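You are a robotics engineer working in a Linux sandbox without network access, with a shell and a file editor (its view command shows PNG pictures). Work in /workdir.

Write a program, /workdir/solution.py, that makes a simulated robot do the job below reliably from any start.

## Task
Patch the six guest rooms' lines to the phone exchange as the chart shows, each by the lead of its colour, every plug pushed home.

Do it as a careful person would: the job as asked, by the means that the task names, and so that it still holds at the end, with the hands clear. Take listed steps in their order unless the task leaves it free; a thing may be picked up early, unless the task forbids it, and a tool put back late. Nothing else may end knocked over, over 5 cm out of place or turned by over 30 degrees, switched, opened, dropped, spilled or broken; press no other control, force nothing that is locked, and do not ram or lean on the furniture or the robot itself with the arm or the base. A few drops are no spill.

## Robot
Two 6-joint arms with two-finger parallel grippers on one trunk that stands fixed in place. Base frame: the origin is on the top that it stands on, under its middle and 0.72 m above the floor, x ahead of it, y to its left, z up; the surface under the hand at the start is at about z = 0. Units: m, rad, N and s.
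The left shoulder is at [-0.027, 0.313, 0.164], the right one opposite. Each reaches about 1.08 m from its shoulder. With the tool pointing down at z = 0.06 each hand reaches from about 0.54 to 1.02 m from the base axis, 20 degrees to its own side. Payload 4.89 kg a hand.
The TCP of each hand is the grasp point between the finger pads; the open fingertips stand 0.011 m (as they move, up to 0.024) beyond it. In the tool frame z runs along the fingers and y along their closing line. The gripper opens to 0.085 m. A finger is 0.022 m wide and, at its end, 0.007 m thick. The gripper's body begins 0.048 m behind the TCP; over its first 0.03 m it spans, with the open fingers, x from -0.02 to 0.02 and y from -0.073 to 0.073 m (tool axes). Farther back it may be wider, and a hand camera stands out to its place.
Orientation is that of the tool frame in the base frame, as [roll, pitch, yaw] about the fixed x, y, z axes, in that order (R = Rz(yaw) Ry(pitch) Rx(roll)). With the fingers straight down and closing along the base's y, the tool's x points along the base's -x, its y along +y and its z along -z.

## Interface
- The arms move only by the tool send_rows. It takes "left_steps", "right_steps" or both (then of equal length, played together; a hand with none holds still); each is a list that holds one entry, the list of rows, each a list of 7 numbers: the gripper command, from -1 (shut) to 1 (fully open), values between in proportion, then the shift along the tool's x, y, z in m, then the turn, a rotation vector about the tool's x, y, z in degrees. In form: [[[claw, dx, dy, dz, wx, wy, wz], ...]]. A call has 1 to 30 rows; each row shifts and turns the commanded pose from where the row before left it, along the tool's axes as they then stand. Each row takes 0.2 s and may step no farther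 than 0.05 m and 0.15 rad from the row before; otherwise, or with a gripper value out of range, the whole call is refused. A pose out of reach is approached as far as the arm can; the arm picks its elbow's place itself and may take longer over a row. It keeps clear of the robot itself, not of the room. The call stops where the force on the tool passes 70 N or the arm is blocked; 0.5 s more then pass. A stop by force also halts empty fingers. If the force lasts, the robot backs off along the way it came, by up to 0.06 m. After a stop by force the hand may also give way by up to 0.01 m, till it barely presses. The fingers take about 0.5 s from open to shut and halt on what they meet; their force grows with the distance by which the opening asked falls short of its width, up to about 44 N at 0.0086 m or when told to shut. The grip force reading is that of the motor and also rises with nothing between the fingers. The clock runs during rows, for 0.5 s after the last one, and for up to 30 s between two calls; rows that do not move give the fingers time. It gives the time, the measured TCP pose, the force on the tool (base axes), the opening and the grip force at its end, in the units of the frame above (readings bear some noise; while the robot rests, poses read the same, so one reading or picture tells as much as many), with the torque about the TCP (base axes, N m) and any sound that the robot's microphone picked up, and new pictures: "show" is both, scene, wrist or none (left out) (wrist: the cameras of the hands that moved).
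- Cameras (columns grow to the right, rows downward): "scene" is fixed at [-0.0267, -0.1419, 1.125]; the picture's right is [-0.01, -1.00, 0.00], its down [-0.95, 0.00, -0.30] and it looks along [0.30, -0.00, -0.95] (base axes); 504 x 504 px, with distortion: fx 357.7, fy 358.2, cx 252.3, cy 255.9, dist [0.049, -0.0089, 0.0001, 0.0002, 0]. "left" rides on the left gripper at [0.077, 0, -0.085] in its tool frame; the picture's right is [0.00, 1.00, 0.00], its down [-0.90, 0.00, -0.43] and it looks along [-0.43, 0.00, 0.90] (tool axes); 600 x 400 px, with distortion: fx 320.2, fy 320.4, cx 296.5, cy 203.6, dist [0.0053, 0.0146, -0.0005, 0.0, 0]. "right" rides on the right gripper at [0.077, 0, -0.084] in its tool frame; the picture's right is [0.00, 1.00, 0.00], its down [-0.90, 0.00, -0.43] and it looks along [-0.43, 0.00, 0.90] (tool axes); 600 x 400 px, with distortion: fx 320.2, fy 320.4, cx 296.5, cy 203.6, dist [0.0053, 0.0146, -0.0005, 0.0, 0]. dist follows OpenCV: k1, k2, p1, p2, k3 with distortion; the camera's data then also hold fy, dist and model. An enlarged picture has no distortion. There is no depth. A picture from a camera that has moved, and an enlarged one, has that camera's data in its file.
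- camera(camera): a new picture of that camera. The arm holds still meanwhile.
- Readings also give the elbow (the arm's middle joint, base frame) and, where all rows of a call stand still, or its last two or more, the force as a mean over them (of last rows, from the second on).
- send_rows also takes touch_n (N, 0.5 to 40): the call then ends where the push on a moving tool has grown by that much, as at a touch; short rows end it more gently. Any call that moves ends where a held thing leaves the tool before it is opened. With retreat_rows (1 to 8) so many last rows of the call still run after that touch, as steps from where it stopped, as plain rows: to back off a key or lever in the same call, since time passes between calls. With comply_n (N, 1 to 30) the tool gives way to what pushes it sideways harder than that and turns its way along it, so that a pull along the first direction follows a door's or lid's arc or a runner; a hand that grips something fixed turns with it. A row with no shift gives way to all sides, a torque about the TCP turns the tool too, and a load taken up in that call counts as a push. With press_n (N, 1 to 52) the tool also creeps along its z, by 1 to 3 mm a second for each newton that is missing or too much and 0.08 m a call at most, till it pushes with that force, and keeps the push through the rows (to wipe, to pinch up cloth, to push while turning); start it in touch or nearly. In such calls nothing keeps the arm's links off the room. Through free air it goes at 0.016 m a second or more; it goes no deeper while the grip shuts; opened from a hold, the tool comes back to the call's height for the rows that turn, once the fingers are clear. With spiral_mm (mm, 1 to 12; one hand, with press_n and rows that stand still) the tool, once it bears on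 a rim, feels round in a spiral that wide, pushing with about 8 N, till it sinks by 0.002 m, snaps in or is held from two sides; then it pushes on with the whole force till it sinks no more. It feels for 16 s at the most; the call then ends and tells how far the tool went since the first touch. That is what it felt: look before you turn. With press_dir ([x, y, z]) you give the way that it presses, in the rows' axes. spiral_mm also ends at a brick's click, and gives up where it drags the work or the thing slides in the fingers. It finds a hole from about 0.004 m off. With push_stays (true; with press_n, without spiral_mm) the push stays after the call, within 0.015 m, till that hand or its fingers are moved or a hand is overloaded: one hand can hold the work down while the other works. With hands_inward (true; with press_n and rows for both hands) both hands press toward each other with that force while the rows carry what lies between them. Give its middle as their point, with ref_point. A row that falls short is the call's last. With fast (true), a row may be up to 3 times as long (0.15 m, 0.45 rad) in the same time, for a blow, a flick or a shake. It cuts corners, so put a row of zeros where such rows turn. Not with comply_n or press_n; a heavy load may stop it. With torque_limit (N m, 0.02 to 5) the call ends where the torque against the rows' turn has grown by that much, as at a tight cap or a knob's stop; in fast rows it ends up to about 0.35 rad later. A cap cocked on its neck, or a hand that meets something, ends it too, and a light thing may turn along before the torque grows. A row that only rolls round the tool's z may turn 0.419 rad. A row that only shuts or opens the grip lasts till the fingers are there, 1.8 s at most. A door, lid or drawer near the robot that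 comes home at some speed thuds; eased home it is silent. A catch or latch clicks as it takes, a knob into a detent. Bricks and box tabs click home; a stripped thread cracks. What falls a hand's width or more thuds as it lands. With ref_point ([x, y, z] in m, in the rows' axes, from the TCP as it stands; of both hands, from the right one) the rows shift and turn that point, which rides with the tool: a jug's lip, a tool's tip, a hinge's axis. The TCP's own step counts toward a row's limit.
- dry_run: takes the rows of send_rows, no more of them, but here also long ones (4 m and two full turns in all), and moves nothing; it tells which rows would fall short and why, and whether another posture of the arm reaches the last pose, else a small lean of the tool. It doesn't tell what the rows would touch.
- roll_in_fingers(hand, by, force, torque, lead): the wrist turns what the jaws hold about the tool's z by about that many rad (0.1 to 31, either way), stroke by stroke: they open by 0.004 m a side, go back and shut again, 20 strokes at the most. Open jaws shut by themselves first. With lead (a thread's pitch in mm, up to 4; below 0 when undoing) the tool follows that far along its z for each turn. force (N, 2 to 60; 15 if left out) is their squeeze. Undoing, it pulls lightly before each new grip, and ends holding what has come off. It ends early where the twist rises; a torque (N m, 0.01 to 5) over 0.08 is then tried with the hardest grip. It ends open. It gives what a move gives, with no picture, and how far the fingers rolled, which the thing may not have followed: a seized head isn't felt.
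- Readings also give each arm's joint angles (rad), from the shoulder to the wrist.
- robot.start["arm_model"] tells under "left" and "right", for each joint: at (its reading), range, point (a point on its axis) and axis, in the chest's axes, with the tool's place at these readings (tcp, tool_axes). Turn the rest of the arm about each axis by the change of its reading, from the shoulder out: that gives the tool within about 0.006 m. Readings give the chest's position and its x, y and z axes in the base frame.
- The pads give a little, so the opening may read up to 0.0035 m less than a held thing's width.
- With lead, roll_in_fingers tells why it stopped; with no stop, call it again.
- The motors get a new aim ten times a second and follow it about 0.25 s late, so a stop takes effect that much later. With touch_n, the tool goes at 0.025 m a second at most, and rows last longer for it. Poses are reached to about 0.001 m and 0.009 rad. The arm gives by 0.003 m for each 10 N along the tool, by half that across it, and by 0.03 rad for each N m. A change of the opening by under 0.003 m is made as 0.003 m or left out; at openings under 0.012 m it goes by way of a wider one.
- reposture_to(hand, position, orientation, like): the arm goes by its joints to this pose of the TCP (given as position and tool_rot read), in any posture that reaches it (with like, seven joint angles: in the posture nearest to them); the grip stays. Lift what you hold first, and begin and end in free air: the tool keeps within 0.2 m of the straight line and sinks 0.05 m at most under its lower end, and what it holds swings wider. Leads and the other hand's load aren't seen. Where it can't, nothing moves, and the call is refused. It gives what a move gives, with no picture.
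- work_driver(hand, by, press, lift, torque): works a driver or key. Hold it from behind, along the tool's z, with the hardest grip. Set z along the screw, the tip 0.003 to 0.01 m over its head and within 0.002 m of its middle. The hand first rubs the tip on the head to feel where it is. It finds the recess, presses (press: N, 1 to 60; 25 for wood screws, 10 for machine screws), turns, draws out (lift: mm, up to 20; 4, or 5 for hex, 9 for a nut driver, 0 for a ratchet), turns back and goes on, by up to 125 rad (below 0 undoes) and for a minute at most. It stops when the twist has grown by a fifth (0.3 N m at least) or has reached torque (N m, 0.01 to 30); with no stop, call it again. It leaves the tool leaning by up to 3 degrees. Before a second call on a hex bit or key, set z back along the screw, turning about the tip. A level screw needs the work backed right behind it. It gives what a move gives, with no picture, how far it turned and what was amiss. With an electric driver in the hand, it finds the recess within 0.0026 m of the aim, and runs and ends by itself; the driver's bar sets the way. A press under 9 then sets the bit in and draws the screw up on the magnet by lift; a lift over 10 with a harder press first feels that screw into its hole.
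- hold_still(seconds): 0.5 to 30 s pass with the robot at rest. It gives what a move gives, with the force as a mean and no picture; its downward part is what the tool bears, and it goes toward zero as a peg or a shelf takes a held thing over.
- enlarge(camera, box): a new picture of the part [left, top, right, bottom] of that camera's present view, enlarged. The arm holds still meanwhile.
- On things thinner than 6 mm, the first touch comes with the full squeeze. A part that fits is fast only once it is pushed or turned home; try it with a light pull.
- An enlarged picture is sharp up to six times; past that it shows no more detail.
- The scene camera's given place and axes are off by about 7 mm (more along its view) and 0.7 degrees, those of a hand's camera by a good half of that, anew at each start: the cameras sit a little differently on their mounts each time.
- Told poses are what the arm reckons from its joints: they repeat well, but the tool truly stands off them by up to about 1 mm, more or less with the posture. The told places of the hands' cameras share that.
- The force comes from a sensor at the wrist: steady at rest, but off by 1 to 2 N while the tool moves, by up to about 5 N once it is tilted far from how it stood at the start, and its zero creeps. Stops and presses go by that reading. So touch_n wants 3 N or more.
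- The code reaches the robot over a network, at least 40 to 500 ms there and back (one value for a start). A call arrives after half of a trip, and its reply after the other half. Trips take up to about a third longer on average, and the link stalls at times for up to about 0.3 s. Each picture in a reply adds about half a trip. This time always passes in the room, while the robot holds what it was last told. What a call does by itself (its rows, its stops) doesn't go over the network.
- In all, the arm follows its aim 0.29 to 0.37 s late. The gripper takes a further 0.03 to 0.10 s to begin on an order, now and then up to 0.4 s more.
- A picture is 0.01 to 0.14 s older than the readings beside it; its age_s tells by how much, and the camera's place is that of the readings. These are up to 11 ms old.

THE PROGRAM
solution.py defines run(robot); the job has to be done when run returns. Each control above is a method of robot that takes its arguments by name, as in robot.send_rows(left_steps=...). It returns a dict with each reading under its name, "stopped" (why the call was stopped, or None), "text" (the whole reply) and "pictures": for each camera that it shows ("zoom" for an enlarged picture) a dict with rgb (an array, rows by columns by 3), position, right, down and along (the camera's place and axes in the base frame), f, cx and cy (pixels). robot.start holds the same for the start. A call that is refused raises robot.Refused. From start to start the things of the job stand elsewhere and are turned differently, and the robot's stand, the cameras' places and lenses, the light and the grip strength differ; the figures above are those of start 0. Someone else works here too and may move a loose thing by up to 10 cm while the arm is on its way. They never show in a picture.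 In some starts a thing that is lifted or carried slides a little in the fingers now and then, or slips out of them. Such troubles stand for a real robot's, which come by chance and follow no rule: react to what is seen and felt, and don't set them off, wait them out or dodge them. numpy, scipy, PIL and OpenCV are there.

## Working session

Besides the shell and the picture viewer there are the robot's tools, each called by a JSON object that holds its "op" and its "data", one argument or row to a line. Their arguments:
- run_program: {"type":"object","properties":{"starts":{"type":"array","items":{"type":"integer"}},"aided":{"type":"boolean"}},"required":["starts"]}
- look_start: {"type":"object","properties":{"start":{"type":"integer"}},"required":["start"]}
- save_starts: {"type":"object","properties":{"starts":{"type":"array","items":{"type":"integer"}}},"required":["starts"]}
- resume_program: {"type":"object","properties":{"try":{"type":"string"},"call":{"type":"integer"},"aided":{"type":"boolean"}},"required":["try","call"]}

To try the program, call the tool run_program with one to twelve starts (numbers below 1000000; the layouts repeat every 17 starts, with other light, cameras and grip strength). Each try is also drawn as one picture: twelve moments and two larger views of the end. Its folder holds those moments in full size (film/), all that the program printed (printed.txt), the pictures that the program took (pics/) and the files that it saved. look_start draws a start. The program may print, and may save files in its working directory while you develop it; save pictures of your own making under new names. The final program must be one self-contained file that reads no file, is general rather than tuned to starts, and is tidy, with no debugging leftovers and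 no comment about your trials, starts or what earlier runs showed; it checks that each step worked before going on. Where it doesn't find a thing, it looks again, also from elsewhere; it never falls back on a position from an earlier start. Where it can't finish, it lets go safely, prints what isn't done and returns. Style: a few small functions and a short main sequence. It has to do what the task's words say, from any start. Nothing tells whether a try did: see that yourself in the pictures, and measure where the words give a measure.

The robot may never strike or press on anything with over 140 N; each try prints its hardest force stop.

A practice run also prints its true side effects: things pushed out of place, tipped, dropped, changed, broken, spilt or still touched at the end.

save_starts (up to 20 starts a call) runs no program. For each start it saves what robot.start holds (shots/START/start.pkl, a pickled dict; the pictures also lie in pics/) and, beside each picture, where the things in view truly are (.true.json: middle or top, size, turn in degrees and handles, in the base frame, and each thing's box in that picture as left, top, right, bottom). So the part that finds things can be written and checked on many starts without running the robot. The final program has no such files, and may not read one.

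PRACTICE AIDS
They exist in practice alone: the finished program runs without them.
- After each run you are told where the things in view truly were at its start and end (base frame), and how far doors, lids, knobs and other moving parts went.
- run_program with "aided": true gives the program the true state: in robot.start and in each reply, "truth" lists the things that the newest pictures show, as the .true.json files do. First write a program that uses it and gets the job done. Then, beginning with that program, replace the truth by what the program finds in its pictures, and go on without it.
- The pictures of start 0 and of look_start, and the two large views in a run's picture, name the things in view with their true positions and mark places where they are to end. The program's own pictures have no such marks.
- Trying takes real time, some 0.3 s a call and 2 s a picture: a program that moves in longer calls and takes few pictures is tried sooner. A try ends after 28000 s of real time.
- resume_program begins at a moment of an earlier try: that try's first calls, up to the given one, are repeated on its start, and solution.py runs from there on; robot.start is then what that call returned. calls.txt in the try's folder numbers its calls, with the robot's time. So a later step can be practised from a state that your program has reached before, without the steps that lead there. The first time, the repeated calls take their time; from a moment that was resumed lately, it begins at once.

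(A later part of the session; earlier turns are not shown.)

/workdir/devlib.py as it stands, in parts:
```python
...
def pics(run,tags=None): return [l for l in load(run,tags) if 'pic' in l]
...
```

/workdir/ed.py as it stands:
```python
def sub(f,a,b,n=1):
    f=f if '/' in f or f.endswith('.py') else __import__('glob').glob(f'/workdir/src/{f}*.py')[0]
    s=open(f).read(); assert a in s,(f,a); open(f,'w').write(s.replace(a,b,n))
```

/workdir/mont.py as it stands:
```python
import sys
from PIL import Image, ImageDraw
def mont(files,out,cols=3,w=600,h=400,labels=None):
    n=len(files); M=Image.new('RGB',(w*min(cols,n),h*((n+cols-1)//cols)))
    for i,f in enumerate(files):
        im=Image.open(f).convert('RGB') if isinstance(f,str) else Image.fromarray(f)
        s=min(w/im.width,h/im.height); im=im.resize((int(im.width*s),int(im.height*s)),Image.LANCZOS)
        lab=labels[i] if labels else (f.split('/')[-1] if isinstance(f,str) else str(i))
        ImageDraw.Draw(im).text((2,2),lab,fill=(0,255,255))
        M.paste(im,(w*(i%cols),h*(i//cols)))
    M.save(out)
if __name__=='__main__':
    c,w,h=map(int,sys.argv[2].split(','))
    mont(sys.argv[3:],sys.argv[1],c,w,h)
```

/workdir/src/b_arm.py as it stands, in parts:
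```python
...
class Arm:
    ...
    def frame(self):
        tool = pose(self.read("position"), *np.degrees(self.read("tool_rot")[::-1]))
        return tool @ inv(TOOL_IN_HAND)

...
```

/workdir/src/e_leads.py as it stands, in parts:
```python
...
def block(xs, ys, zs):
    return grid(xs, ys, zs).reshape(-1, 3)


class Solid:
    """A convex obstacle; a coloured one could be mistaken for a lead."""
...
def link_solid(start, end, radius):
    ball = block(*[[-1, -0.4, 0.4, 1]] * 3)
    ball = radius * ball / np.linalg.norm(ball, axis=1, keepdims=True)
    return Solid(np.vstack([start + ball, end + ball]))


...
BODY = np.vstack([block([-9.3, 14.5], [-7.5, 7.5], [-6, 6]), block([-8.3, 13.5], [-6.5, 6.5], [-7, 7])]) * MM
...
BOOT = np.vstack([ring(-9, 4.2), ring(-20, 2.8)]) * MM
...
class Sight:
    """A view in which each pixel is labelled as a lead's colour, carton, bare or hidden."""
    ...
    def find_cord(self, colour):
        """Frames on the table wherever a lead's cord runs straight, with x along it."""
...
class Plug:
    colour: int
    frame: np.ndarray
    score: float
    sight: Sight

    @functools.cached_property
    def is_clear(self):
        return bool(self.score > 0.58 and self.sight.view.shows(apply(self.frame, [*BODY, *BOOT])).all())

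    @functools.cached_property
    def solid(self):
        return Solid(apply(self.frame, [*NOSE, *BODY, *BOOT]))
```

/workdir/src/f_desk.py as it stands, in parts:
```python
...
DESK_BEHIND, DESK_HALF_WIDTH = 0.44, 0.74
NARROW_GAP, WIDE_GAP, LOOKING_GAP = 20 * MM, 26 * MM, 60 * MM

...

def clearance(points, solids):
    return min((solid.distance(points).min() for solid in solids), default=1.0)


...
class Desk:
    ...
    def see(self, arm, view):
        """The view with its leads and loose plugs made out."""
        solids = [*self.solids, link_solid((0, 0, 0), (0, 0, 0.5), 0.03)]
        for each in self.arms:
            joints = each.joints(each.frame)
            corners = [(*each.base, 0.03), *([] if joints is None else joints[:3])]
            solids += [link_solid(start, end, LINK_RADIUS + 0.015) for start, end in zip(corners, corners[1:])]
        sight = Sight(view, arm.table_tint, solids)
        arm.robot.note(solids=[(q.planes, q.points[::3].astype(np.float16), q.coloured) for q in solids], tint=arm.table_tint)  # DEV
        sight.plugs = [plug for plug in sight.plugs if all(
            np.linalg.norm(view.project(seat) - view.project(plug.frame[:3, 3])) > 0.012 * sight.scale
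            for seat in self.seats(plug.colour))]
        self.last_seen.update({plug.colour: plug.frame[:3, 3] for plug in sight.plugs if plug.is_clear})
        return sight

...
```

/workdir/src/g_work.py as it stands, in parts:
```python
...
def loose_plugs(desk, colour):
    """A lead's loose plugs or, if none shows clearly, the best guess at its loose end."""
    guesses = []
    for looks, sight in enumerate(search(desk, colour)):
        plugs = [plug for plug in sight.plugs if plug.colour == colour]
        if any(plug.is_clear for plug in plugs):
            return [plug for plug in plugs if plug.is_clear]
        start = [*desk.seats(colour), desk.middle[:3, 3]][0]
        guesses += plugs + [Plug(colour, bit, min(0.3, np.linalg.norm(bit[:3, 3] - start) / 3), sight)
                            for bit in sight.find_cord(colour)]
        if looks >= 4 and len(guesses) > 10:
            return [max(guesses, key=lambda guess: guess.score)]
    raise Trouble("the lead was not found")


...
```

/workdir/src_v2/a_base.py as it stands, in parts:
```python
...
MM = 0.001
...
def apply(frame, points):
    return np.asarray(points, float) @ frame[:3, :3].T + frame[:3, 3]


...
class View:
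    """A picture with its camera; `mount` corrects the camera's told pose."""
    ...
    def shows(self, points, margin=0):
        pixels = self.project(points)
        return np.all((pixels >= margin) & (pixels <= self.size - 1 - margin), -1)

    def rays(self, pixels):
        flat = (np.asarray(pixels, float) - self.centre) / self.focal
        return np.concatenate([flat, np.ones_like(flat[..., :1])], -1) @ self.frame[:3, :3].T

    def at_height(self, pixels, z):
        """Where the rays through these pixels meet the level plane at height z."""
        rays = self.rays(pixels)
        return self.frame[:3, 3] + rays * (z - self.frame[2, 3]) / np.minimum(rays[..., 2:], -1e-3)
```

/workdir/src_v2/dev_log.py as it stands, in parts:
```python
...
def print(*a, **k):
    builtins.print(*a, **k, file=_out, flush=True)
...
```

```bash
cd /workdir && cat src/e_leads.py src/e_leadz_held.py src/dev_log.py; cat t14.py; cat mk.sh
```

```text
# ---------------------------------------------------------------- seeing the leads

def block(xs, ys, zs):
    return grid(xs, ys, zs).reshape(-1, 3)


class Solid:
    """A convex obstacle; a coloured one could be mistaken for a lead."""

    def __init__(self, corners, coloured=True):
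        hull = ConvexHull(corners)
        self.planes, self.coloured = hull.equations, coloured
        self.points = np.linspace(corners[hull.simplices], corners[np.roll(hull.simplices, 1, 1)], 12).reshape(-1, 3)

    def distance(self, points):
        return (points @ self.planes[:, :3].T + self.planes[:, 3]).max(-1)


def box_solid(box):
    return Solid(apply(box, block([0, BOX_DEPTH], [-BOX_WIDTH / 2 - MM, BOX_WIDTH / 2 + MM], [0, BOX_HEIGHT])), False)


def chart_solid(chart):
    sides = [-CHART_WIDTH / 2, CHART_WIDTH / 2]
    corners = [*apply(SHEET, block([0, CHART_LENGTH], sides, [0])), *block([0, CHART_DEPTH], sides, [0])]
    return Solid(apply(chart, corners))


def link_solid(start, end, radius):
    ball = block(*[[-1, -0.4, 0.4, 1]] * 3)
    ball = radius * ball / np.linalg.norm(ball, axis=1, keepdims=True)
    return Solid(np.vstack([start + ball, end + ball]))


def fill_hull(image, pixels, value):
    hull = cv2.convexHull(np.round(np.clip(pixels, -2e4, 2e4) * 16).astype(np.int32))
    return cv2.fillConvexPoly(image, hull, value, cv2.LINE_8, 4)


def ring(x, radius):
    angles = np.radians(np.arange(0, 360, 30))
    return np.column_stack([np.full(12, x), radius * np.cos(angles), radius * np.sin(angles)])


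# A plug's frame lies on its axis where the fingers hold it; x points to its nose.
NOSE_TIP, HOME, PLUG_LEVEL = 27.5 * MM, 13 * MM, 7 * MM
BODY = np.vstack([block([-9.3, 14.5], [-7.5, 7.5], [-6, 6]), block([-8.3, 13.5], [-6.5, 6.5], [-7, 7])]) * MM
NOSE = block([14.5, 27.5], [-5.9, 5.9], [-4, 4]) * MM
BOOT = np.vstack([ring(-9, 4.2), ring(-20, 2.8)]) * MM
STUB = np.vstack([ring(-20, 1.8), ring(-28, 1.8)]) * MM

# Tints are log(red / green) and log(green / blue), less those of the table.
COLOURS = list(INKS)
WHITE, CARTON, BARE, HIDDEN = COLOURS.index("white"), 6, 7, 8
TINTS = [(0.8, -0.08), (0.02, 0.7), (-0.65, 0.28), (-0.45, -0.7), (0.33, -0.78), (-0.1, -0.2),
         (0.15, 0.31), (0, 0), (0.05, 0.12), (-0.42, -0.32)]


def tints(rgb):
    return -np.diff(np.log(rgb + 10), axis=-1)


class Sight:
    """A view in which each pixel is labelled as a lead's colour, carton, bare or hidden."""

    def __init__(self, view, table_tint, solids):
        self.view, self.scale = view, view.focal[0] / view.frame[2, 3]
        rgb = cv2.GaussianBlur(view.rgb, (0, 0), 0.8)
        nearest = cdist((tints(rgb) - table_tint).reshape(-1, 2), TINTS).argmin(1)
        labels = np.minimum(nearest, BARE).reshape(rgb.shape[:2]).astype(np.uint8)
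        for solid in solids:
            ahead = solid.points[apply(inv(view.frame), solid.points)[:, 2] > 0.02]
            if len(ahead):
                covered = fill_hull(0 * labels, view.project(ahead), 1) > 0
                labels[covered & (solid.coloured | (labels >= WHITE))] = HIDDEN
        labels[labels == WHITE] = BARE
        plain = (labels == BARE) & ~ndimage.binary_dilation(labels < WHITE, iterations=3)
        labels[plain & (self.whiteness(rgb, plain) > 0.2)] = WHITE
        cores, rims = (cv2.morphologyEx(np.uint8(labels == CARTON), cv2.MORPH_OPEN, self.disc(width)) for width in (0.02, 0.004))
        cartons = rims & cv2.dilate(cores, self.disc(0.03))
        labels[labels == CARTON] = BARE
        for outline in cv2.findContours(cartons, cv2.RETR_EXTERNAL, cv2.CHAIN_APPROX_SIMPLE)[0]:
            labels[(fill_hull(0 * cartons, outline[:, 0], 1) > 0) & (labels >= WHITE)] = CARTON
        self.labels = labels
        self.plugs = [plug for colour in range(len(COLOURS)) for plug in self.find_plugs(colour)]

    def disc(self, width):
        return cv2.getStructuringElement(cv2.MORPH_ELLIPSE, (int(width * self.scale) | 1,) * 2)

    def whiteness(self, rgb, plain):
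        """How much brighter and less tan each pixel is than the plain pixels around it."""
        value = np.log(rgb + 10) @ np.float32([-0.6, 0, 1])
        step = max(1, int(2.5 * MM * self.scale))
        nearest = ndimage.distance_transform_edt(~plain[::step, ::step], return_indices=True)[1]
        around = ndimage.median_filter(value[::step, ::step][tuple(nearest)], 25, mode="nearest")
        return value - cv2.resize(around, value.shape[::-1])

    def label_at(self, points):
        pixels = np.clip(np.round(self.view.project(points)), 0, self.view.size - 1).astype(int)
        return np.where(self.view.shows(points), self.labels[pixels[..., 1], pixels[..., 0]], HIDDEN)

    def missing_cord(self, colour, frame):
        """The share of the stretch behind a plug in which no thin cord shows."""
        behind = self.label_at(apply(frame, grid(np.arange(-42, -25, 4), np.arange(-14, 15), [-2])[:, :, 0] * MM))
        widths = np.sum(behind == colour, axis=1)
        return np.mean((widths > 9) | (widths == 0) & np.all(behind != HIDDEN, axis=1))

    def fit_plug(self, colour, spot, yaws=range(0, 360, 15)):
        """The plug outline that best covers the colour near a spot: score and frame."""
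        cell, half, room = 0.6 * MM, 62, 20
        steps = np.arange(-half - room, half + room + 1) * cell
        area = spot + grid(steps, steps, [0])[:, :, 0]
        labels = self.label_at(area)
        evidence = np.float32(np.where(labels == colour, 1, np.where(labels < BARE, 0, -1)))
        evidence[labels == HIDDEN] = -0.3

        def match(yaw):
            frame = pose(spot, yaw)
            body, boot, stub, nose = [
                fill_hull(np.zeros((2 * half + 1,) * 2, np.uint8), half + (self.view.at_height(
                    self.view.project(apply(frame, part)), spot[2]) - spot)[:, 1::-1] / cell, 1)
                for part in (BODY, BOOT, STUB, NOSE)]
            inside = body | boot | stub
            halo = (cv2.dilate(body | boot, np.ones((11, 11))) > inside) * np.where(nose, colour != WHITE, 1)
            template = np.float32(inside / inside.sum() - halo / halo.sum()) / 2
            score, at = peak(cv2.matchTemplate(evidence, template, cv2.TM_CCORR))
            frame = shift(*(at - room) * cell) @ frame
            return score - 0.3 * self.missing_cord(colour, frame), yaw, frame

        best = max(map(match, yaws), key=lambda item: item[0])
        best = max(map(match, best[1] + np.arange(-10, 11, 2)), key=lambda item: item[0])
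        return Plug(colour, best[2], best[0], self)

    def find_plugs(self, colour):
        """Whatever looks at all like a plug of this colour."""
        cover = cv2.GaussianBlur(np.float32(self.labels == colour), (0, 0), 4 * MM * self.scale)
        blobs, count = ndimage.label((cover > 0.55) & (cover == cv2.dilate(cover, self.disc(0.012))))
        found = [self.fit_plug(colour, self.view.at_height((column, row), PLUG_LEVEL))
                 for row, column in ndimage.maximum_position(cover, blobs, range(1, count + 1))]
        return [plug for plug in found if plug.score > 0.35
                and not any(other.score > plug.score and apart(plug.frame, other.frame) < 0.012 for other in found)]

    def find_cord(self, colour):
        """Frames on the table wherever a lead's cord runs straight, with x along it."""
        points = self.view.at_height(np.argwhere(self.labels == colour)[::2, ::-1], 2 * MM)[:, :2]
        for point in points[np.unique(np.round(points / 0.012), axis=0, return_index=True)[1]]:
            near = points[np.linalg.norm(points - point, axis=1) < 0.014]
            spreads, axes = np.linalg.eigh(np.cov(near.T, bias=True))
            if (0.7 * MM) ** 2 < spreads[0] < (1.9 * MM) ** 2 and spreads[1] > (7 * MM) ** 2:
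                yield pose((*near.mean(0), 0), np.degrees(np.arctan2(axes[1, 1], axes[0, 1])))

    def breaks(self, colour):
        """How often a lead passes under another one."""
        mask = np.uint8(self.labels == colour)
        pieces, count = ndimage.label(mask, np.ones((3, 3)))
        long = [max(mask[area].shape) > 0.02 * self.scale for area in ndimage.find_objects(pieces)]
        joined = cv2.dilate(np.uint8([False, *long])[pieces], self.disc(0.016))
        return sum(long) - ndimage.label(joined)[1]


@dataclass(eq=False)
class Plug:
    colour: int
    frame: np.ndarray
    score: float
    sight: Sight

    def is_clear(self):
        return bool(self.score > 0.58 and self.sight.view.shows(apply(self.frame, [*BODY, *BOOT])).all())

    def solid(self):
        return Solid(apply(self.frame, [*NOSE, *BODY, *BOOT]))


# ---------------------------------------------------------------- seeing a plug in the fingers

def both_sides(*edges):
    return [np.multiply(edge, [1, side, 1]) for edge in edges for side in (1, -1)]


NOSE_EDGES = both_sides([(26.6, 0, 4), (26.6, 5, 4)], [(19, 5.87, 4), (26, 5.87, 4)])
EDGES_FROM_BEHIND = NOSE_EDGES + both_sides(
    [(14.5, 0, 6.6), (14.5, 5, 6.6)], [(-8.1, 4.1, -6.6), (-8.1, 5.8, -6.6)], [(-19, 2.9, 0), (-15, 3.4, 0)])
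EDGES_FROM_AHEAD = NOSE_EDGES + both_sides(
    [(14.7, 0, 4), (14.7, 5, 4)], [(26.6, 0, -4), (26.6, 5, -4)], [(-8.1, 4, 6.6), (-8.1, 5.8, 6.6)])


def fit_held_plug(view, expected):
    """How well a plug's edges show near the expected frame, and its shift along x and z and pitch from there."""
    ends = np.array(EDGES_FROM_BEHIND if (inv(expected) @ view.frame)[0, 3] < 0 else EDGES_FROM_AHEAD) * MM
    x, y, z = np.linspace(ends[:, 0], ends[:, 1], 8).T
    lengthwise = ends[:, 0, 0] != ends[:, 1, 0]

    def contrast(moves, blur):
        dx, dy, dz, pitch = (moves * [MM, MM, MM, np.pi / 180]).T[..., None, None]
        points = [dx + x * np.cos(pitch) + z * np.sin(pitch), dy + y, dz + z * np.cos(pitch) - x * np.sin(pitch)]
        pixels = view.project(apply(expected, np.stack(points, -1))).reshape(len(moves), -1, 2)
        slopes = np.gradient(cv2.GaussianBlur(np.sqrt(view.rgb), (0, 0), blur) * blur, axis=(0, 1))
        down, across = (np.linalg.norm(sample(slope, pixels).reshape(-1, *x.shape, 3).mean(2), axis=2) for slope in slopes)
        return np.log(0.03 + np.where(lengthwise, across, down)).mean(1)

    def search(around, steps, counts, blur):
        tries = grid(*[step * np.arange(-count, count + 1) for step, count in zip(steps, counts)]).reshape(-1, 4)
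        moves = around + tries
        scores = contrast(moves, blur) - 0.1 * np.linalg.norm(moves / [3, 2, 3, 6], axis=1)
        return scores.max(), moves[scores.argmax()]

    _, move = search(0, (0.5, 1, 1, 2), (14, 1, 7, 10), 3.5)
    _, move = search(move, (0.25, 0.2, 0.5, 0.7), (12, 3, 6, 5), 1.8)
    score, move = search(move, (0.1, 0.1, 0.2, 0.3), (12, 2, 5, 5), 1.3)
    return score, move[0] * MM, move[2] * MM, move[3]


import pickle, time, builtins
_out = open('out.txt', 'w')
np.set_printoptions(precision=4, suppress=True, linewidth=200)
def print(*a, **k):
    builtins.print(*a, **k, file=_out, flush=True)
class Tap:
    """Dev wrapper: logs calls and pictures."""
    def __init__(s, robot):
        s.r = robot; s.start = robot.start; s.Refused = robot.Refused; s.n = 0; s.tag = ''; s.state = {k: v for k, v in robot.start.items() if k not in ('pictures', 'text')}
        s.f = open('log.pkl', 'wb'); s.truth = robot.start.get('truth'); s.desk = None; s.dry = open('dry.txt', 'w')
    def note(s, **k):
        pickle.dump(dict(n=s.n, tag=s.tag, **k), s.f); s.f.flush()
    def error(s, plug):
        T = [t for t in s.truth or [] if COLOURS[plug.colour]+' phone' in t['name'] and 'yaw' in t]
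        if not T: return ''
        t = min(T, key=lambda t: np.linalg.norm(t['centre'] - plug.frame[:3, 3]))
        return 'true ' + str((apply(inv(plug.frame), t['centre'])*1e3 - [4.8, 0, 0]).round(1)) + f" {t.get('tilt')}"
    def __getattr__(s, name):
        fn = getattr(s.r, name)
        def call(**k):
            o = fn(**k); s.n += 1
            if 'time' in o: s.state = {a: v for a, v in o.items() if a not in ('pictures', 'text', 'truth')}
            if name in ('camera', 'enlarge'):
                p = dict(list(o['pictures'].values())[0]); s.truth = o.get('truth')
                p['rgb'] = cv2.imencode('.png', p['rgb'])[1]; x = {}
                if s.desk:
                    a = s.desk.arms[k['camera'] == 'right']
                    x = dict(mount=a.mount, boxes=a.boxes, tint=a.table_tint, hand=a.frame)
                s.note(pic=p, side=k['camera'], state=s.state, truth=o.get('truth'), **x); s.tag = ''
            elif name == 'dry_run':
                if 'fall short' in o['text']: builtins.print(s.n, o['text'][:230], file=s.dry, flush=True)
            else:
                if o['stopped'] or 'out of reach' in o['text']:
                    print('   !!', s.n, [l[:200] for l in o['text'].split('\n') if 'stopped' in l or 'out of reach' in l])
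                for l in o['text'].split('\n'):
                    if 'heard' in l and l.strip() != 'heard: snap': print('   !!', s.n, l)
            return o
        return call
from devlib import *
# offline smoke test with a fake robot built on logged pictures
L=pics('011_start0')
st=pickle.load(open('shots/0/start.pkl','rb'))
class Fake:
    Refused=KeyError; start=st; tag=''; n=0; state={'time':0}
    def camera(s,camera): return {'pictures':{camera:st['pictures'][camera]}}
    def dry_run(s,**k): return {'text':''}
    def note(s,**k): pass
desk=Desk(Fake())
err=[]
for l in L:
    a=desk.arms[l['side']=='right']
    if 'hand' in l and a.joints(l['hand']) is not None: err.append(a.joints(l['hand'])[3]-l['state'][l['side']+'_elbow'])
print(len(err),len(L),np.percentile(np.abs(err),[50,90],axis=0)*1e3)
l=[x for x in L if x['n']==84][0]
for a in desk.arms: a.boxes=l['boxes']; a.reply=l['state']; a.table_tint=l['tint']
desk.middle=l['boxes'][0]@shift(y=-BOX_SPACING/2); desk.solids=[box_solid(b) for b in l['boxes']]+[chart_solid(desk.middle@shift(.18))]
t=time.time(); learn_reach(desk,desk.arms[0]); learn_reach(desk,desk.arms[1]); print('reach',time.time()-t)
t=time.time(); S=desk.see(desk.arms[0],View(l['pic'],l['mount'])); print('see',time.time()-t,[(COLOURS[p.colour],round(p.score,2)) for p in S.plugs])
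P=[p for p in S.plugs if p.colour==4]; j=Jack(0,5)
t=time.time(); G=sorted(grasps(desk,P,j),key=lambda g:g.cost); print('grasps',time.time()-t,len(G))
for g in G[:6]+[g for g in G if g.by_cord][:4]: print(round(g.cost,2),g.arm.side,place_of(g.frame)*[1e3,1e3,1e3,1,1,1],g.gap,g.fits_jack,g.by_cord)
desk.overview=S
t=time.time(); F=sorted(free_spots(desk,P[0],j),key=lambda s:s[1]); print('spots',time.time()-t,len(F))
for s,c in F[:4]: print(round(c,2),desk.local(s[:3,3])*1e3,yaw_of(s))
cd /workdir; cat src/[a-z]_*.py src/dev_log.py > solution.py; python3 -c "import ast;ast.parse(open('solution.py').read())"
```

```bash
cd /workdir && cat src/c_boxes.py src/d_chart.py; cat lg.py; cat sh.py; cat t15.py
```

```text
# ---------------------------------------------------------------- the two jack boxes

# A box's frame lies on the table under the middle of its face; x points into the jacks.
BOX_WIDTH, BOX_DEPTH, BOX_HEIGHT, BOX_SPACING = 0.222, 0.090, 0.062, 0.234
JACKS = np.array([[0, (2.5 - n) * 36 * MM, 30 * MM] for n in range(6)])
JACK_HALF_SIZE = np.array([6.7, 4.9]) * MM
GUESTS, EXCHANGE = 0, 1


def log_grey(view):
    return np.log(view.rgb.mean(2) + 8)


def detail(image, fine, coarse):
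    image = image.astype(np.float32)
    return cv2.GaussianBlur(image, (0, 0), fine) - cv2.GaussianBlur(image, (0, 0), coarse)


def find_boxes(view):
    """Best match of the pale guest box beside the dark exchange: score and frame between them."""
    cell = 2.5 * MM
    xs, ys = np.arange(0.15, 0.60, cell), np.arange(-0.58, 0.58, cell)
    tx, ty = np.arange(0, BOX_DEPTH + 0.02, cell), np.arange(-0.25, 0.251, cell)
    x, y = tx[:, None], np.abs(np.abs(ty) - BOX_SPACING / 2)
    labels = (np.abs(x - 0.012) < 0.007) & (np.abs(y % 0.036 - 0.018) < np.where(ty > 0, 0.014, 0.006))
    titles = (np.abs(x - 0.051) < 0.006) & (y < 0.077)
    tops = (x < BOX_DEPTH) & (y < BOX_WIDTH / 2)
    template = detail(tops * np.where(ty > 0, 0.7, -0.8) * (1 - 0.9 * (labels | titles)), 1, 4)
    plane, grey, found = grid(xs, ys, [BOX_HEIGHT])[:, :, 0], log_grey(view), []
    for yaw in np.arange(-15, 15.1, 1.0):
        top = detail(sample(grey, view.project(apply(pose(yaw=yaw), plane))), 1, 4)
        _, score, _, (col, row) = cv2.minMaxLoc(cv2.matchTemplate(top, template, cv2.TM_CCOEFF_NORMED))
        found.append((score, pose(yaw=yaw) @ shift(xs[row] - tx[0], ys[col] - ty[0])))
    return max(found, key=lambda item: item[0])


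def peak(scores):
    """The highest score and its (row, column), between the cells."""
    row, col = np.add(np.unravel_index(scores[1:-1, 1:-1].argmax(), np.subtract(scores.shape, 2)), 1)
    lines = np.array([scores[row - 1:row + 2, col], scores[row, col - 1:col + 2]])
    offset = lines @ [-0.5, 0, 0.5] / np.maximum(lines @ [-1, 2, -1], 1e-9)
    return scores[row, col], np.array([row, col]) + np.clip(offset, -1, 1)


def find_jacks(view, box, which, slack):
    """The jacks that show within `slack` of where they are expected, as (number, pixel)."""
    cell = 0.25 * MM
    outside = np.max(np.abs(grid(np.arange(-44, 45), np.arange(-36, 37))) * cell - JACK_HALF_SIZE, -1)
    hole, rim = outside < 0, np.abs(outside) < 0.5 * MM
    template = detail(-1.0 * hole if which == GUESTS else rim - 0.25 * hole, 2, 14)
    room = int(slack / cell)
    face = grid([0], np.arange(-44 - room, 45 + room), np.arange(-36 - room, 37 + room))[0] * cell
    grey, matches = log_grey(view), {}
    for number, jack in enumerate(JACKS):
        if view.shows(apply(box, jack), margin=20):
            patch = sample(grey, view.project(apply(box, jack + face)))
            matches[number] = cv2.matchTemplate(detail(patch, 1.5, 14), template, cv2.TM_CCOEFF_NORMED)
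    if len(matches) < 3:
        return []
    votes = sum(cv2.dilate(match.clip(0) ** 2, np.ones((13, 13))) for match in matches.values())
    common = peak(cv2.GaussianBlur(votes, (0, 0), 3))[1]
    near = np.abs(grid(*[np.arange(2 * room + 1)] * 2) - common).max(-1) < 16
    peaks = {number: peak(match * near) for number, match in matches.items()}
    return [(number, view.project(apply(box, JACKS[number] + [0, *(at - room) * cell])))
            for number, (score, at) in peaks.items() if score > 0.7]


def adjust(sightings, rough_boxes):
    """The camera's mount and the boxes' frames that best explain the jacks seen."""
    spread = np.array([5, 5, 5, 7, 7, 7] + [12, 12, 0.5, 2, 0.1, 20] * 2) * MM

    def unpack(values):
        mount, *moves = map(twist, (values * spread).reshape(3, 6))
        return mount, [box @ move for box, move in zip(rough_boxes, moves)]

    def misfit(values):
        mount, boxes = unpack(values)
        errors = [values]
        for view, which, jacks in sightings:
            view.frame = view.told @ mount
            errors += [(view.project(apply(boxes[which], JACKS[number])) - pixel) / view.focal / 0.0015
                       for number, pixel in jacks]
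        return np.concatenate(errors)

    fit = least_squares(misfit, np.zeros(18), loss="soft_l1", f_scale=2, ftol=1e-4)
    return *unpack(fit.x), np.sqrt(np.sum(fit.fun[18:] ** 2) / max(len(fit.fun) - 18, 1))


# ---------------------------------------------------------------- the chart

# The chart's frame lies on the table under the middle of its lower edge; x of SHEET runs up it.
SHEET = pose((0, 0, 4 * MM), pitch=-60)
CHART_WIDTH, CHART_LENGTH, CHART_DEPTH = 0.42, 0.30, 0.195
CHART_ROWS = 0.052 + 0.034 * np.arange(6)
DIGIT_COLUMN, LETTER_COLUMN = 0.135, -0.143
INKS = {"red": (0.85, 0.2, 0.2), "yellow": (1.0, 0.8, 0.2), "green": (0.2, 0.62, 0.3),
        "blue": (0.15, 0.35, 0.75), "purple": (0.55, 0.22, 0.7), "white": (1.0, 1.0, 1.0)}


def find_chart(view, middle):
    """Best match of the chart's print somewhere behind the boxes: score and frame."""
    cell = 3 * MM
    ups, ys = np.arange(0.03, 0.29, cell), np.arange(-160, 161) * cell
    up, y = ups[:, None], ys[np.abs(ys) < 0.2]
    rows = np.abs(up - CHART_ROWS).min(1, keepdims=True) < 0.012
    columns = (np.abs(y) < 0.102) + 0.6 * (np.abs(y - 0.155) < 0.03) + 0.7 * (np.abs(y - LETTER_COLUMN) < 0.011)
    template = detail(-(rows * columns + 0.7 * (up > 0.261)), 1, 8)
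    paleness, sheet = np.log(view.rgb.min(2) + 20), apply(SHEET, grid(ups, ys, [0])[:, :, 0])

    def match(x, yaw):
        frame = middle @ pose((x, 0, 0), yaw)
        flat = detail(sample(paleness, view.project(apply(frame, sheet))), 1, 8)
        scores = cv2.matchTemplate(flat, template, cv2.TM_CCOEFF_NORMED)[0]
        return scores.max(), x, yaw, frame @ shift(y=ys[scores.argmax()] - y[0])

    best = (0, 0.2, 0)
    for step, count in ((1, 13), (0.25, 4)):
        steps = step * np.arange(-count, count + 1)
        tries = itertools.product(best[1] + 0.01 * steps, best[2] + 3 * steps[np.abs(steps) < 9])
        best = max((match(x, yaw) for x, yaw in tries), key=lambda item: item[0])
    return best[0], best[3]


def glyph(ink):
    """The blot of ink nearest to the middle of a patch, stretched to a standard size."""
    labels, count = ndimage.label(ink > (ink.min() + ink.max()) / 2)
    sizes = ndimage.sum_labels(np.outer(*map(np.hanning, ink.shape)), labels, range(1, count + 1))
    shape = ink[ndimage.find_objects(labels)[np.argmax(sizes)]] if count else ink
    shape = detail(cv2.resize(shape, (24, 32), interpolation=cv2.INTER_AREA), 1.2, 12).ravel()
    return (shape - shape.mean()) / (shape.std() * np.sqrt(shape.size) + 1e-9)


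def assign(likeness, names):
    """One name for each row, each name used once, and the poorest likeness among them."""
    rows, columns = linear_sum_assignment(likeness, maximize=True)
    return [names[column] for column in columns], likeness[rows, columns].min()


def read_chart(view, chart):
    """For each lead's colour its guest jack and its exchange jack; None if the print is unclear."""
    def patches(y, half_width, half_height):
        area = grid(np.linspace(half_height, -half_height, 64), np.linspace(half_width, -half_width, 64), [0])
        return [sample(view.rgb, view.project(apply(chart @ SHEET, area[:, :, 0] + [row, y, 0])))
                for row in CHART_ROWS]

    def read_column(y, half_width, signs, font):
        drawn = [cv2.putText(np.zeros((100, 100), np.uint8), sign, (20, 80), font, 3, 255, 10) for sign in signs]
        seen = [glyph(-patch.mean(2)) for patch in patches(y, half_width, 0.017)]
        return assign(np.inner(seen, [glyph(image.astype(np.float32)) for image in drawn]), range(6))

    inks = [np.median(bar, (0, 1)) / np.median(paper, (0, 1))
            for bar, paper in zip(patches(-0.08, 0.012, 0.006), patches(-0.117, 0.006, 0.006))]
    colours, colour_fit = assign(1 - cdist(inks, list(INKS.values())), list(INKS))
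    rooms, room_fit = read_column(DIGIT_COLUMN - 0.002, 0.0125, "123456", cv2.FONT_HERSHEY_COMPLEX)
    letters, letter_fit = read_column(LETTER_COLUMN, 0.017, "ABCDEF", cv2.FONT_HERSHEY_DUPLEX)
    print('fits', np.round([colour_fit, room_fit, letter_fit], 2), end=' ')  # DEV
    if min(colour_fit, room_fit, letter_fit) > 0.4:
        return dict(zip(colours, zip(rooms, letters)))
    return None
import sys,re,glob
# condensed log: only attempts that were not plain successes (or all with -a)
full='-a' in sys.argv
for a in [x for x in sys.argv[1:] if x[0]!='-']:
  for d in sorted(glob.glob('runs/%03d_start%s'%(int(a.split('_')[0]),(a.split('_')+['*'])[1])),key=lambda d:int(d.split('start')[1])):
    T=open(d+'/out.txt').read(); print('==',d)
    parts=re.split(r'\n(?=\w+ -> )',T)
    for l in parts[0].split('\n'):
        if '!!' in l or '-r' in sys.argv and l.startswith('reach'): print(l[:170])
    for p in parts[1:]:
        L=[re.sub(' +',' ',l.strip()) for l in p.split('\n') if not l.startswith(('    push','inspect')) and l.strip()]
        s=' | '.join(L)
        s=re.sub(r'the force on the tool changed by as much[^|]*','touch ',s); s=re.sub(r'\(the readings are[^|]*','',s); s=re.sub(r'Trying the .*? again: ','T: ',s)
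        s=re.sub(r'\["?\'?stopped in row \d+ \(\w+ hand\): ','',s).replace('exchange ','').replace('room ','').replace('. ',' ').replace('.]',']').replace('[ ','[').replace('grasp ','').replace('score ','')
        s=re.sub(r' t [\d.]+','',s).replace(' -> ','>').replace(' call ','@')
        plain='in at 0.0 0.0' in s and '!!' not in s and 'T:' not in s
        if full or not plain: print(s[:420])
        elif 'LEFT' in s: print(s[s.index('LEFT'):])
from devlib import *
# usage: sh.py cols,w[,L] run:n,n,n-m ...
o=sys.argv[1].split(','); ims=[]; lab=[]
for a in sys.argv[2:]:
    r,ns=a.split(':'); r=glob.glob(f"runs/{int(r.split('_')[0]):03d}_start{r.split('_')[1]}")[0]
    R=[(int(x.split('-')[0]),int(x.split('-')[-1])) for x in ns.split(',')]
    for l in pics(r):
        if any(x<=l['n']<=y for x,y in R):
            q=annotated(l)[:2 if len(o)>2 else 1]; ims+=q; lab+=[f"{r[5:]} {l['n']} {l['tag']} {l['side']}"]*len(q)
mont(ims,'v/a.png',int(o[0]),int(o[1]),int(o[1])*2//3,lab); print(len(ims))
from devlib import *
# detector vs truth on all logged survey pictures of a run
R=[];bad=[]
for d in sorted(glob.glob('runs/%s_start*'%sys.argv[1]))[int(sys.argv[2])::2]:
  for l in pics(d,'survey')[:22]:
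    S=sight_of(l)
    T=[t for t in l['truth'] if 'phone plug' in t['name']]
    for p in S.plugs:
        if COLOURS[p.colour]=='purple': continue
        tt=[t for t in T if t['name'].startswith(COLOURS[p.colour])]
        px=S.view.project(apply(p.frame,(.0048,0,0)))
        t=min(tt,key=lambda t:np.linalg.norm(S.view.project(t['centre'])-px),default=None)
        e=np.linalg.norm(S.view.project(t['centre'])-px)/S.scale*1e3 if t else 999
        if t and t['centre'][2]>.02 and e<15: continue
        if p.score>.5 and e>4 or e<4 and p.score<.7: print(d[5:],l['n'],COLOURS[p.colour],round(p.score,2),p.is_clear,round(e,1))
```

```bash
cd /workdir && python3 sh.py 3,520,L 15_11:932,952,1088 && cat devlib.py
```

```text
6
import glob,pickle,sys,time,re
for f in sorted(glob.glob('/workdir/src/[a-z]_*.py')): exec(compile(open(f).read(),f,'exec'))
from mont import mont
np.set_printoptions(precision=2,suppress=True,linewidth=220)
def load(run,tags=None):
    out=[]
    with open((run if '/' in run else 'runs/'+run)+'/log.pkl','rb') as f:
        while True:
            try: l=pickle.load(f)
            except EOFError: break
            if 'pic' in l:
                if tags and not l['tag'].startswith(tags): continue
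                l['pic']['rgb']=cv2.imdecode(l['pic']['rgb'],1)
            elif out and out[-1]['n']==l['n']:
                l.pop('tag'); out[-1].update(l); continue
            else: continue
            out.append(l)
    return out
def pics(run,tags=None): return [l for l in load(run,tags) if 'pic' in l]
def show(L,out='v/a.png',cols=5,w=390): mont([l['pic']['rgb'] for l in L],out,cols,w,w*2//3,[f"{l['n']} {l['side']} {l['tag']}" for l in L])
PAL=np.array([(255,0,0),(255,220,0),(0,200,0),(0,80,255),(170,0,220),(255,255,255),(160,90,20),(70,70,70),(0,0,0)],np.uint8)
def draw_plug(im,v,F,col=(0,255,255)):
    for part in (BODY,NOSE,BOOT):
        cv2.polylines(im,[cv2.convexHull(np.round(v.project(apply(F,part))*16).astype(np.int32))],True,col,1,cv2.LINE_AA,4)
def sight_of(l):
    sol=[]
    for pl,pt,*c in l['solids']:
        q=Solid.__new__(Solid); q.planes,q.points,q.coloured=pl,pt.astype(float),(c[0] if c else len(sol)>1); sol.append(q)
    return Sight(View(l['pic'],l['mount']),l['tint'],sol)
def annotated(l):
    if l['tag'] not in('survey','hover') or l['tint'] is None: return [l['pic']['rgb']]
    S=sight_of(l); im=S.view.rgb.astype(np.uint8)
    for p in S.plugs:
        draw_plug(im,S.view,p.frame); cv2.putText(im,f'{COLOURS[p.colour][0]}{p.score:.2f}',tuple(S.view.project(p.frame[:3,3]).astype(int)+15),0,.6,(0,255,255),2)
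    return [im,PAL[S.labels]]
```

View /workdir/v/a.png

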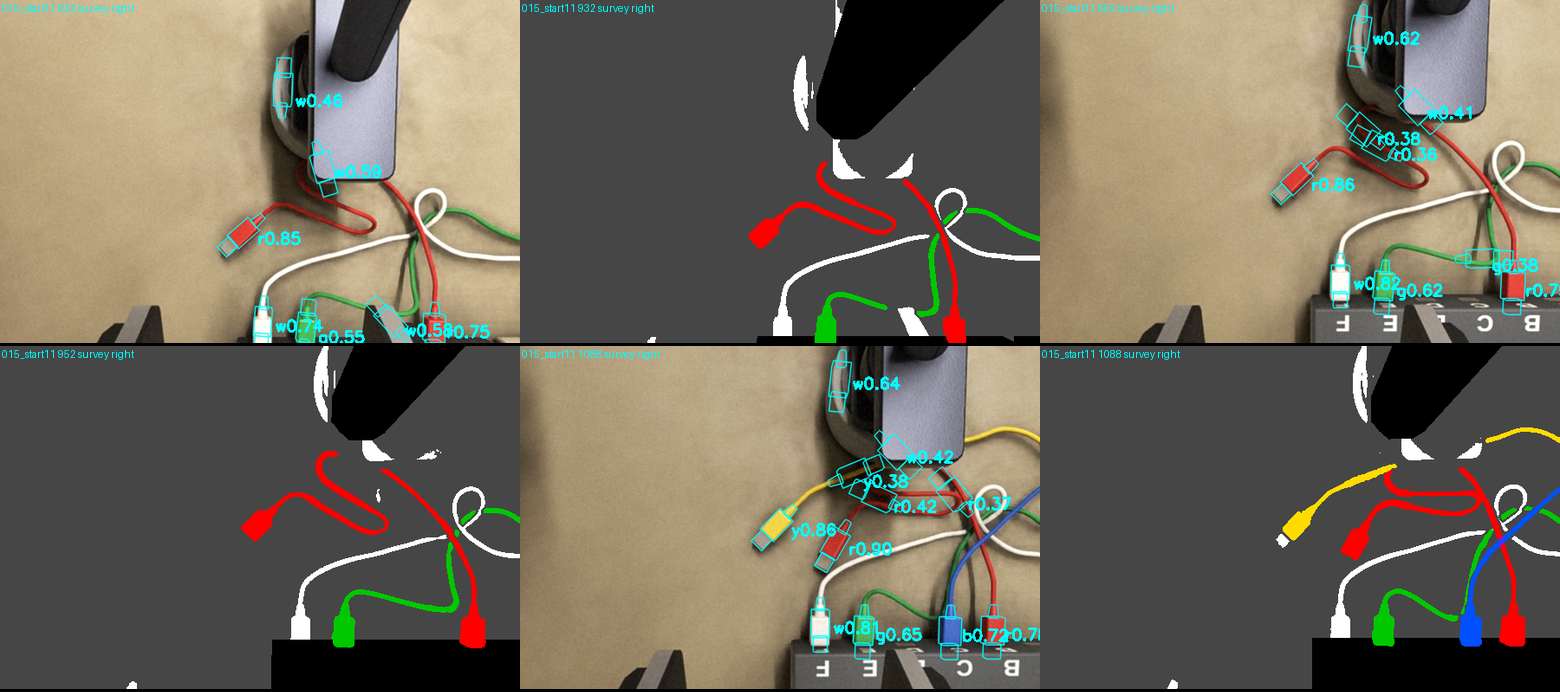

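```bash
cd /workdir && cat > t16.py <<'E'
from devlib import *
L={l['n']:l for l in pics('015_start11','survey')}
V={n:View(L[n]['pic'],L[n]['mount']) for n in (932,952,1088)}
k=600/520
def tri(obs):
    A=np.zeros((3,3));b=np.zeros(3)
    for n,p in obs:
        r=V[n].rays(np.array(p)*V[n].size[0]/520); r/=np.linalg.norm(r); M=np.eye(3)-np.outer(r,r); A+=M; b+=M@V[n].frame[:3,3]
    return np.linalg.solve(A,b)
np.set_printoptions(precision=3)
for n in V: print(V[n].frame[:3,3],V[n].size)
print(tri([(932,(392,176)),(952,(1482-1040,110)),(1088,(961-520,456-346))]))
print(tri([(932,(316,176)),(952,(1405-1040,110)),(1088,(886-520,456-346))]))
print(tri([(932,(273,92)),(952,(1347-1040,40)),(1088,(828-520,384-346))]))
print(V[932].at_height(np.array([(273,92),(290,152)])*k,0.01))
E
python3 t16.py; ls runs/015_start11 runs/015_start11/film; ls runs
```

```text
[ 0.097 -0.06   0.379] [600 396]
[ 0.137 -0.091  0.379] [600 396]
[ 0.138 -0.09   0.38 ] [600 396]
[0.07  0.024 0.107]
[ 0.071 -0.024  0.109]
[-0.007 -0.05   0.021]
[[-0.009 -0.048  0.01 ]
 [ 0.041 -0.033  0.01 ]]
runs/015_start11:
calls.txt
dry.txt
film
film.png
log.pkl
out.txt
pics
printed.txt
solution.py

runs/015_start11/film:
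00_0s.png
01_48s.png
02_99s.png
03_176s.png
04_298s.png
05_473s.png
06_656s.png
07_887s.png
08_1113s.png
09_1372s.png
10_1698s.png
11_2101s.png
002_start0
003_start0
004_start0
005_start0
006_start0
007_start103
007_start105
007_start108
007_start113
008_start102
008_start106
008_start107
008_start109
008_start110
008_start113
008_start114
008_start116
008_start118
009_start11
010_start11
011_start0
011_start11
011_start3
012_start0
013_start11
014_start11
015_start0
015_start1
015_start11
015_start2
015_start3
015_start5
015_start6
015_start7
```

View /workdir/runs/015_start11/film.png

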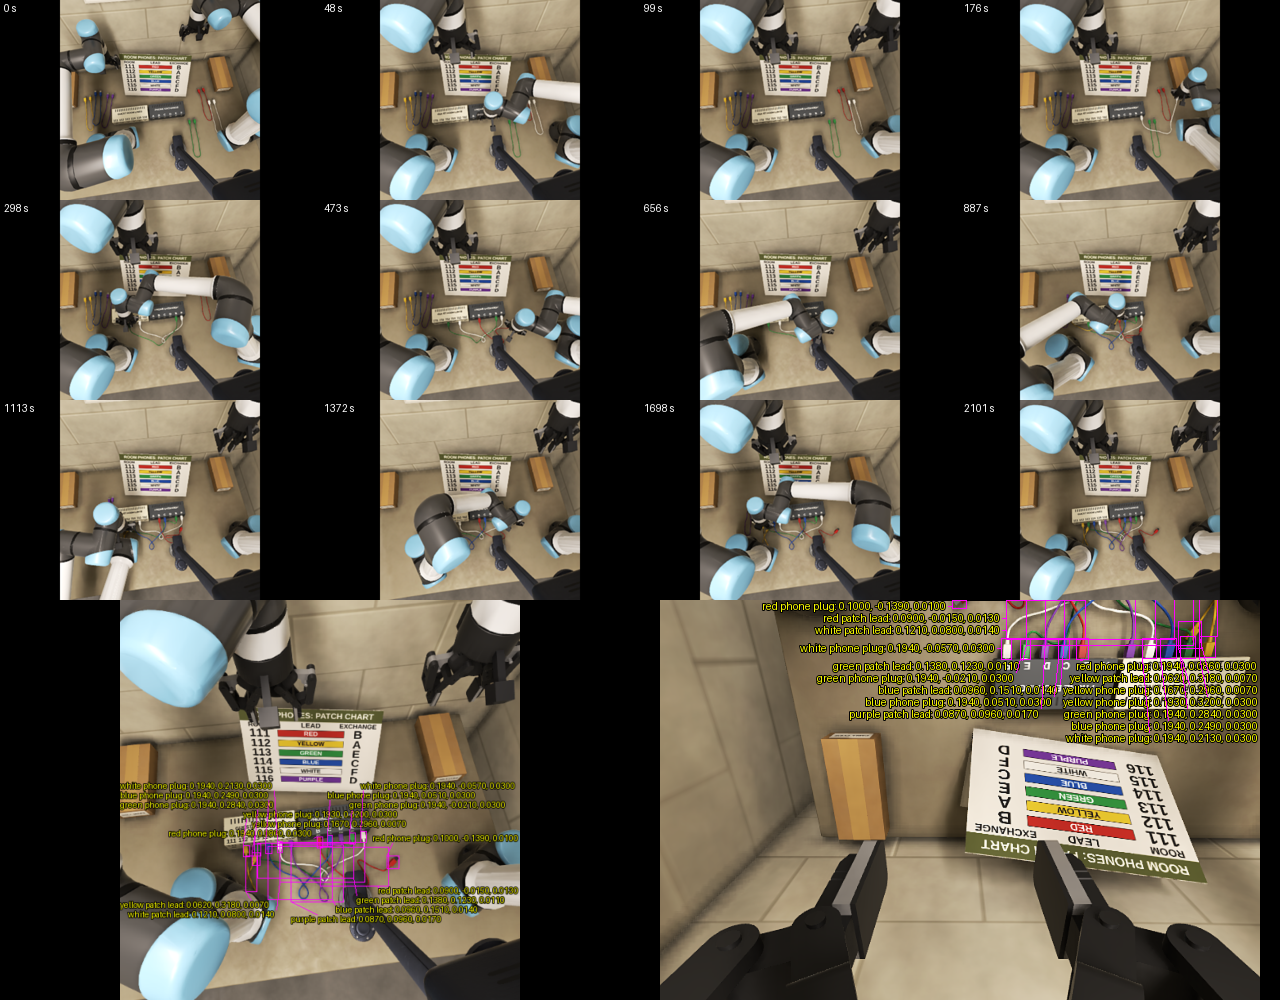

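```bash
cd /workdir && cat > /tmp/e.py <<'E'
from ed import sub
sub('src/f_desk.py','''        solids = [*self.solids, link_solid((0, 0, 0), (0, 0, 0.5), 0.03)]
''','''        solids = [*self.solids, *CAMERA_POLE, *finger_solids(arm)]
''')
sub('src/f_desk.py','''def clearance(points, solids):''','''def finger_solids(arm):
    inner = arm.gap / 2 / MM - 3
    return [Solid(apply(arm.frame, block([-13, 13], [side * inner, side * (inner + 12)], [0, 40]) * MM), False)
            for side in (1, -1)]


def clearance(points, solids):''')
sub('src/f_desk.py','''NARROW_GAP, WIDE_GAP''','''CAMERA_POLE = link_solid((0, 0, 0), (0, 0, 0.5), 0.03), Solid(np.vstack(
    [block([-0.055, 0.055], [-0.055, 0.055], [0, 0.02]), block([-0.04, 0.075], [-0.03, 0.03], [0.115])]), False)
NARROW_GAP, WIDE_GAP''')
sub('src/e_leads.py','''    @functools.cached_property
    def is_clear(self):
        return bool(self.score > 0.58 and self.sight.view.shows(apply(self.frame, [*BODY, *BOOT])).all())
''','''    @functools.cached_property
    def in_view(self):
        return bool(self.sight.view.shows(apply(self.frame, [*BODY, *BOOT])).all())

    @property
    def is_clear(self):
        return bool(self.score > 0.58 and self.in_view)
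''')
sub('src/g_work.py','''        guesses += plugs + [Plug(colour, bit, min(0.3, np.linalg.norm(bit[:3, 3] - start) / 3), sight)
                            for bit in sight.find_cord(colour)]
''','''        guesses += [plug for plug in plugs if plug.in_view]
        guesses += [Plug(colour, bit, min(0.3, np.linalg.norm(bit[:3, 3] - start) / 3), sight)
                    for bit in sight.find_cord(colour)]
''')
E
grep -n "NARROW_GAP, WIDE_GAP" src/*.py; cat ed.py; PYTHONPATH=. python3 /tmp/e.py
cat >> devlib.py <<'E'
_so=sight_of
def sight_of(l):
    sol=[]
    for pl,pt,*c in l['solids']:
        q=Solid.__new__(Solid); q.planes,q.points,q.coloured=pl,pt.astype(float),(c[0] if c else len(sol)>1); sol.append(q)
    if sum(not q.coloured for q in sol)<3:
        class A: gap=l['state'][l['side']+'_finger_gap']; frame=l['hand']
        sol+=[*CAMERA_POLE,*finger_solids(A)]
    return Sight(View(l['pic'],l['mount']),l['tint'],sol)
E
(python3 t15.py 015 0 > o0.txt & python3 t15.py 015 1 > o1.txt; wait); cat o0.txt o1.txt | awk '{printf "%s | ", $0} NR%3==0{print ""}' | sed 's/015_start//g'
```

```text
src/f_desk.py:7:NARROW_GAP, WIDE_GAP, LOOKING_GAP = 20 * MM, 26 * MM, 60 * MM
def sub(f,a,b,n=1):
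    f=f if '/' in f or f.endswith('.py') else __import__('glob').glob(f'/workdir/src/{f}*.py')[0]
    s=open(f).read(); assert a in s,(f,a); open(f,'w').write(s.replace(a,b,n))
0 252 yellow 0.62 False 1.1 | 0 266 red 0.55 False 5.4 | 0 317 green 0.58 False 0.2 | 
0 422 yellow 0.46 False 1.9 | 0 492 yellow 0.48 False 2.1 | 11 329 green 0.6 True 3.6 | 
6 284 white 0.48 False 1.6 | 6 407 yellow 0.57 False 1.9 | 6 421 blue 0.61 False 1.5 | 
6 455 blue 0.69 False 2.7 | 6 553 yellow 0.5 False 8.5 | 1 212 blue 0.64 True 0.4 | 
1 223 white 0.6 False 1.3 | 1 407 blue 0.55 False 1.0 | 1 432 blue 0.5 False 0.6 | 
1 441 blue 0.66 True 0.6 | 1 467 blue 0.5 False 0.8 | 2 250 white 0.49 False 3.5 | 
2 473 yellow 0.67 False 2.1 | 5 223 blue 0.63 True 0.6 | 5 231 white 0.46 False 1.8 | 
5 237 green 0.52 False 0.5 | 5 261 green 0.56 False 0.2 | 5 334 white 0.52 False 158.9 | 
5 437 blue 0.4 False 0.2 | 5 556 white 0.51 False 580.5 | 7 291 white 0.63 False 1.9 | 
7 450 yellow 0.49 False 0.5 | 7 453 blue 0.52 False 13.2 | 7 456 blue 0.65 False 1.5 | 
7 551 yellow 0.65 False 1.4 | 
```

```bash
cd /workdir && sed -i "s/^t=time.time(); learn_reach/desk.travel=lambda *a,**k: True\nt=time.time(); learn_reach/" t14.py && python3 t14.py && sh mk.sh && cp -r src src_v3
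```

```text
84 86 [[ 5.32  7.86  0.95]
 [ 9.21 17.24  4.56]]
reach left ['012345', '012345', '012345', '012345', '012345', '012345', '012345', '012345', '012345', '012345', '012345', '012345']
reach right ['012345', '012345', '012345', '012345', '012345', '012345', '012345', '012345', '012345', '012345', '012345', '012345']
reach 0.9062273502349854
see 0.6062419414520264 [('yellow', np.float64(0.46)), ('yellow', np.float64(0.87)), ('purple', np.float64(0.82)), ('purple', np.float64(0.91))]
grasps 1.5536372661590576 1204
3.96 left [302.13 142.56   7.     9.     0.     0.  ] 0.02 True False
3.96 right [302.13 142.56   7.     9.     0.     0.  ] 0.02 True False
4.21 left [299.16 142.09   7.     9.     7.    -0.  ] 0.02 True False
4.21 right [299.16 142.09   7.     9.     7.    -0.  ] 0.02 True False
4.5 left [295.21 141.47   7.     9.    15.     0.  ] 0.02 True False
4.5 right [295.21 141.47   7.     9.    15.     0.  ] 0.02 True False
7.15 left [270.08 103.79   3.3    7.1    0.     0.  ] 0.018000000000000002 False True
7.15 right [270.08 103.79   3.3    7.1    0.     0.  ] 0.018000000000000002 False True
7.15 left [269.95 103.79   3.3    7.2    0.     0.  ] 0.018000000000000002 False True
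7.15 right [269.95 103.79   3.3    7.2    0.     0.  ] 0.018000000000000002 False True
spots 0.12866449356079102 230
0.17 [-80. 330.   7.] 18.106589670114285
0.18 [-60. 360.   7.] 25.588846231461886
0.2 [ -0. 390.   7.] 33.035710258892834
0.2 [-100.  300.    7.] 10.624333108766656
```

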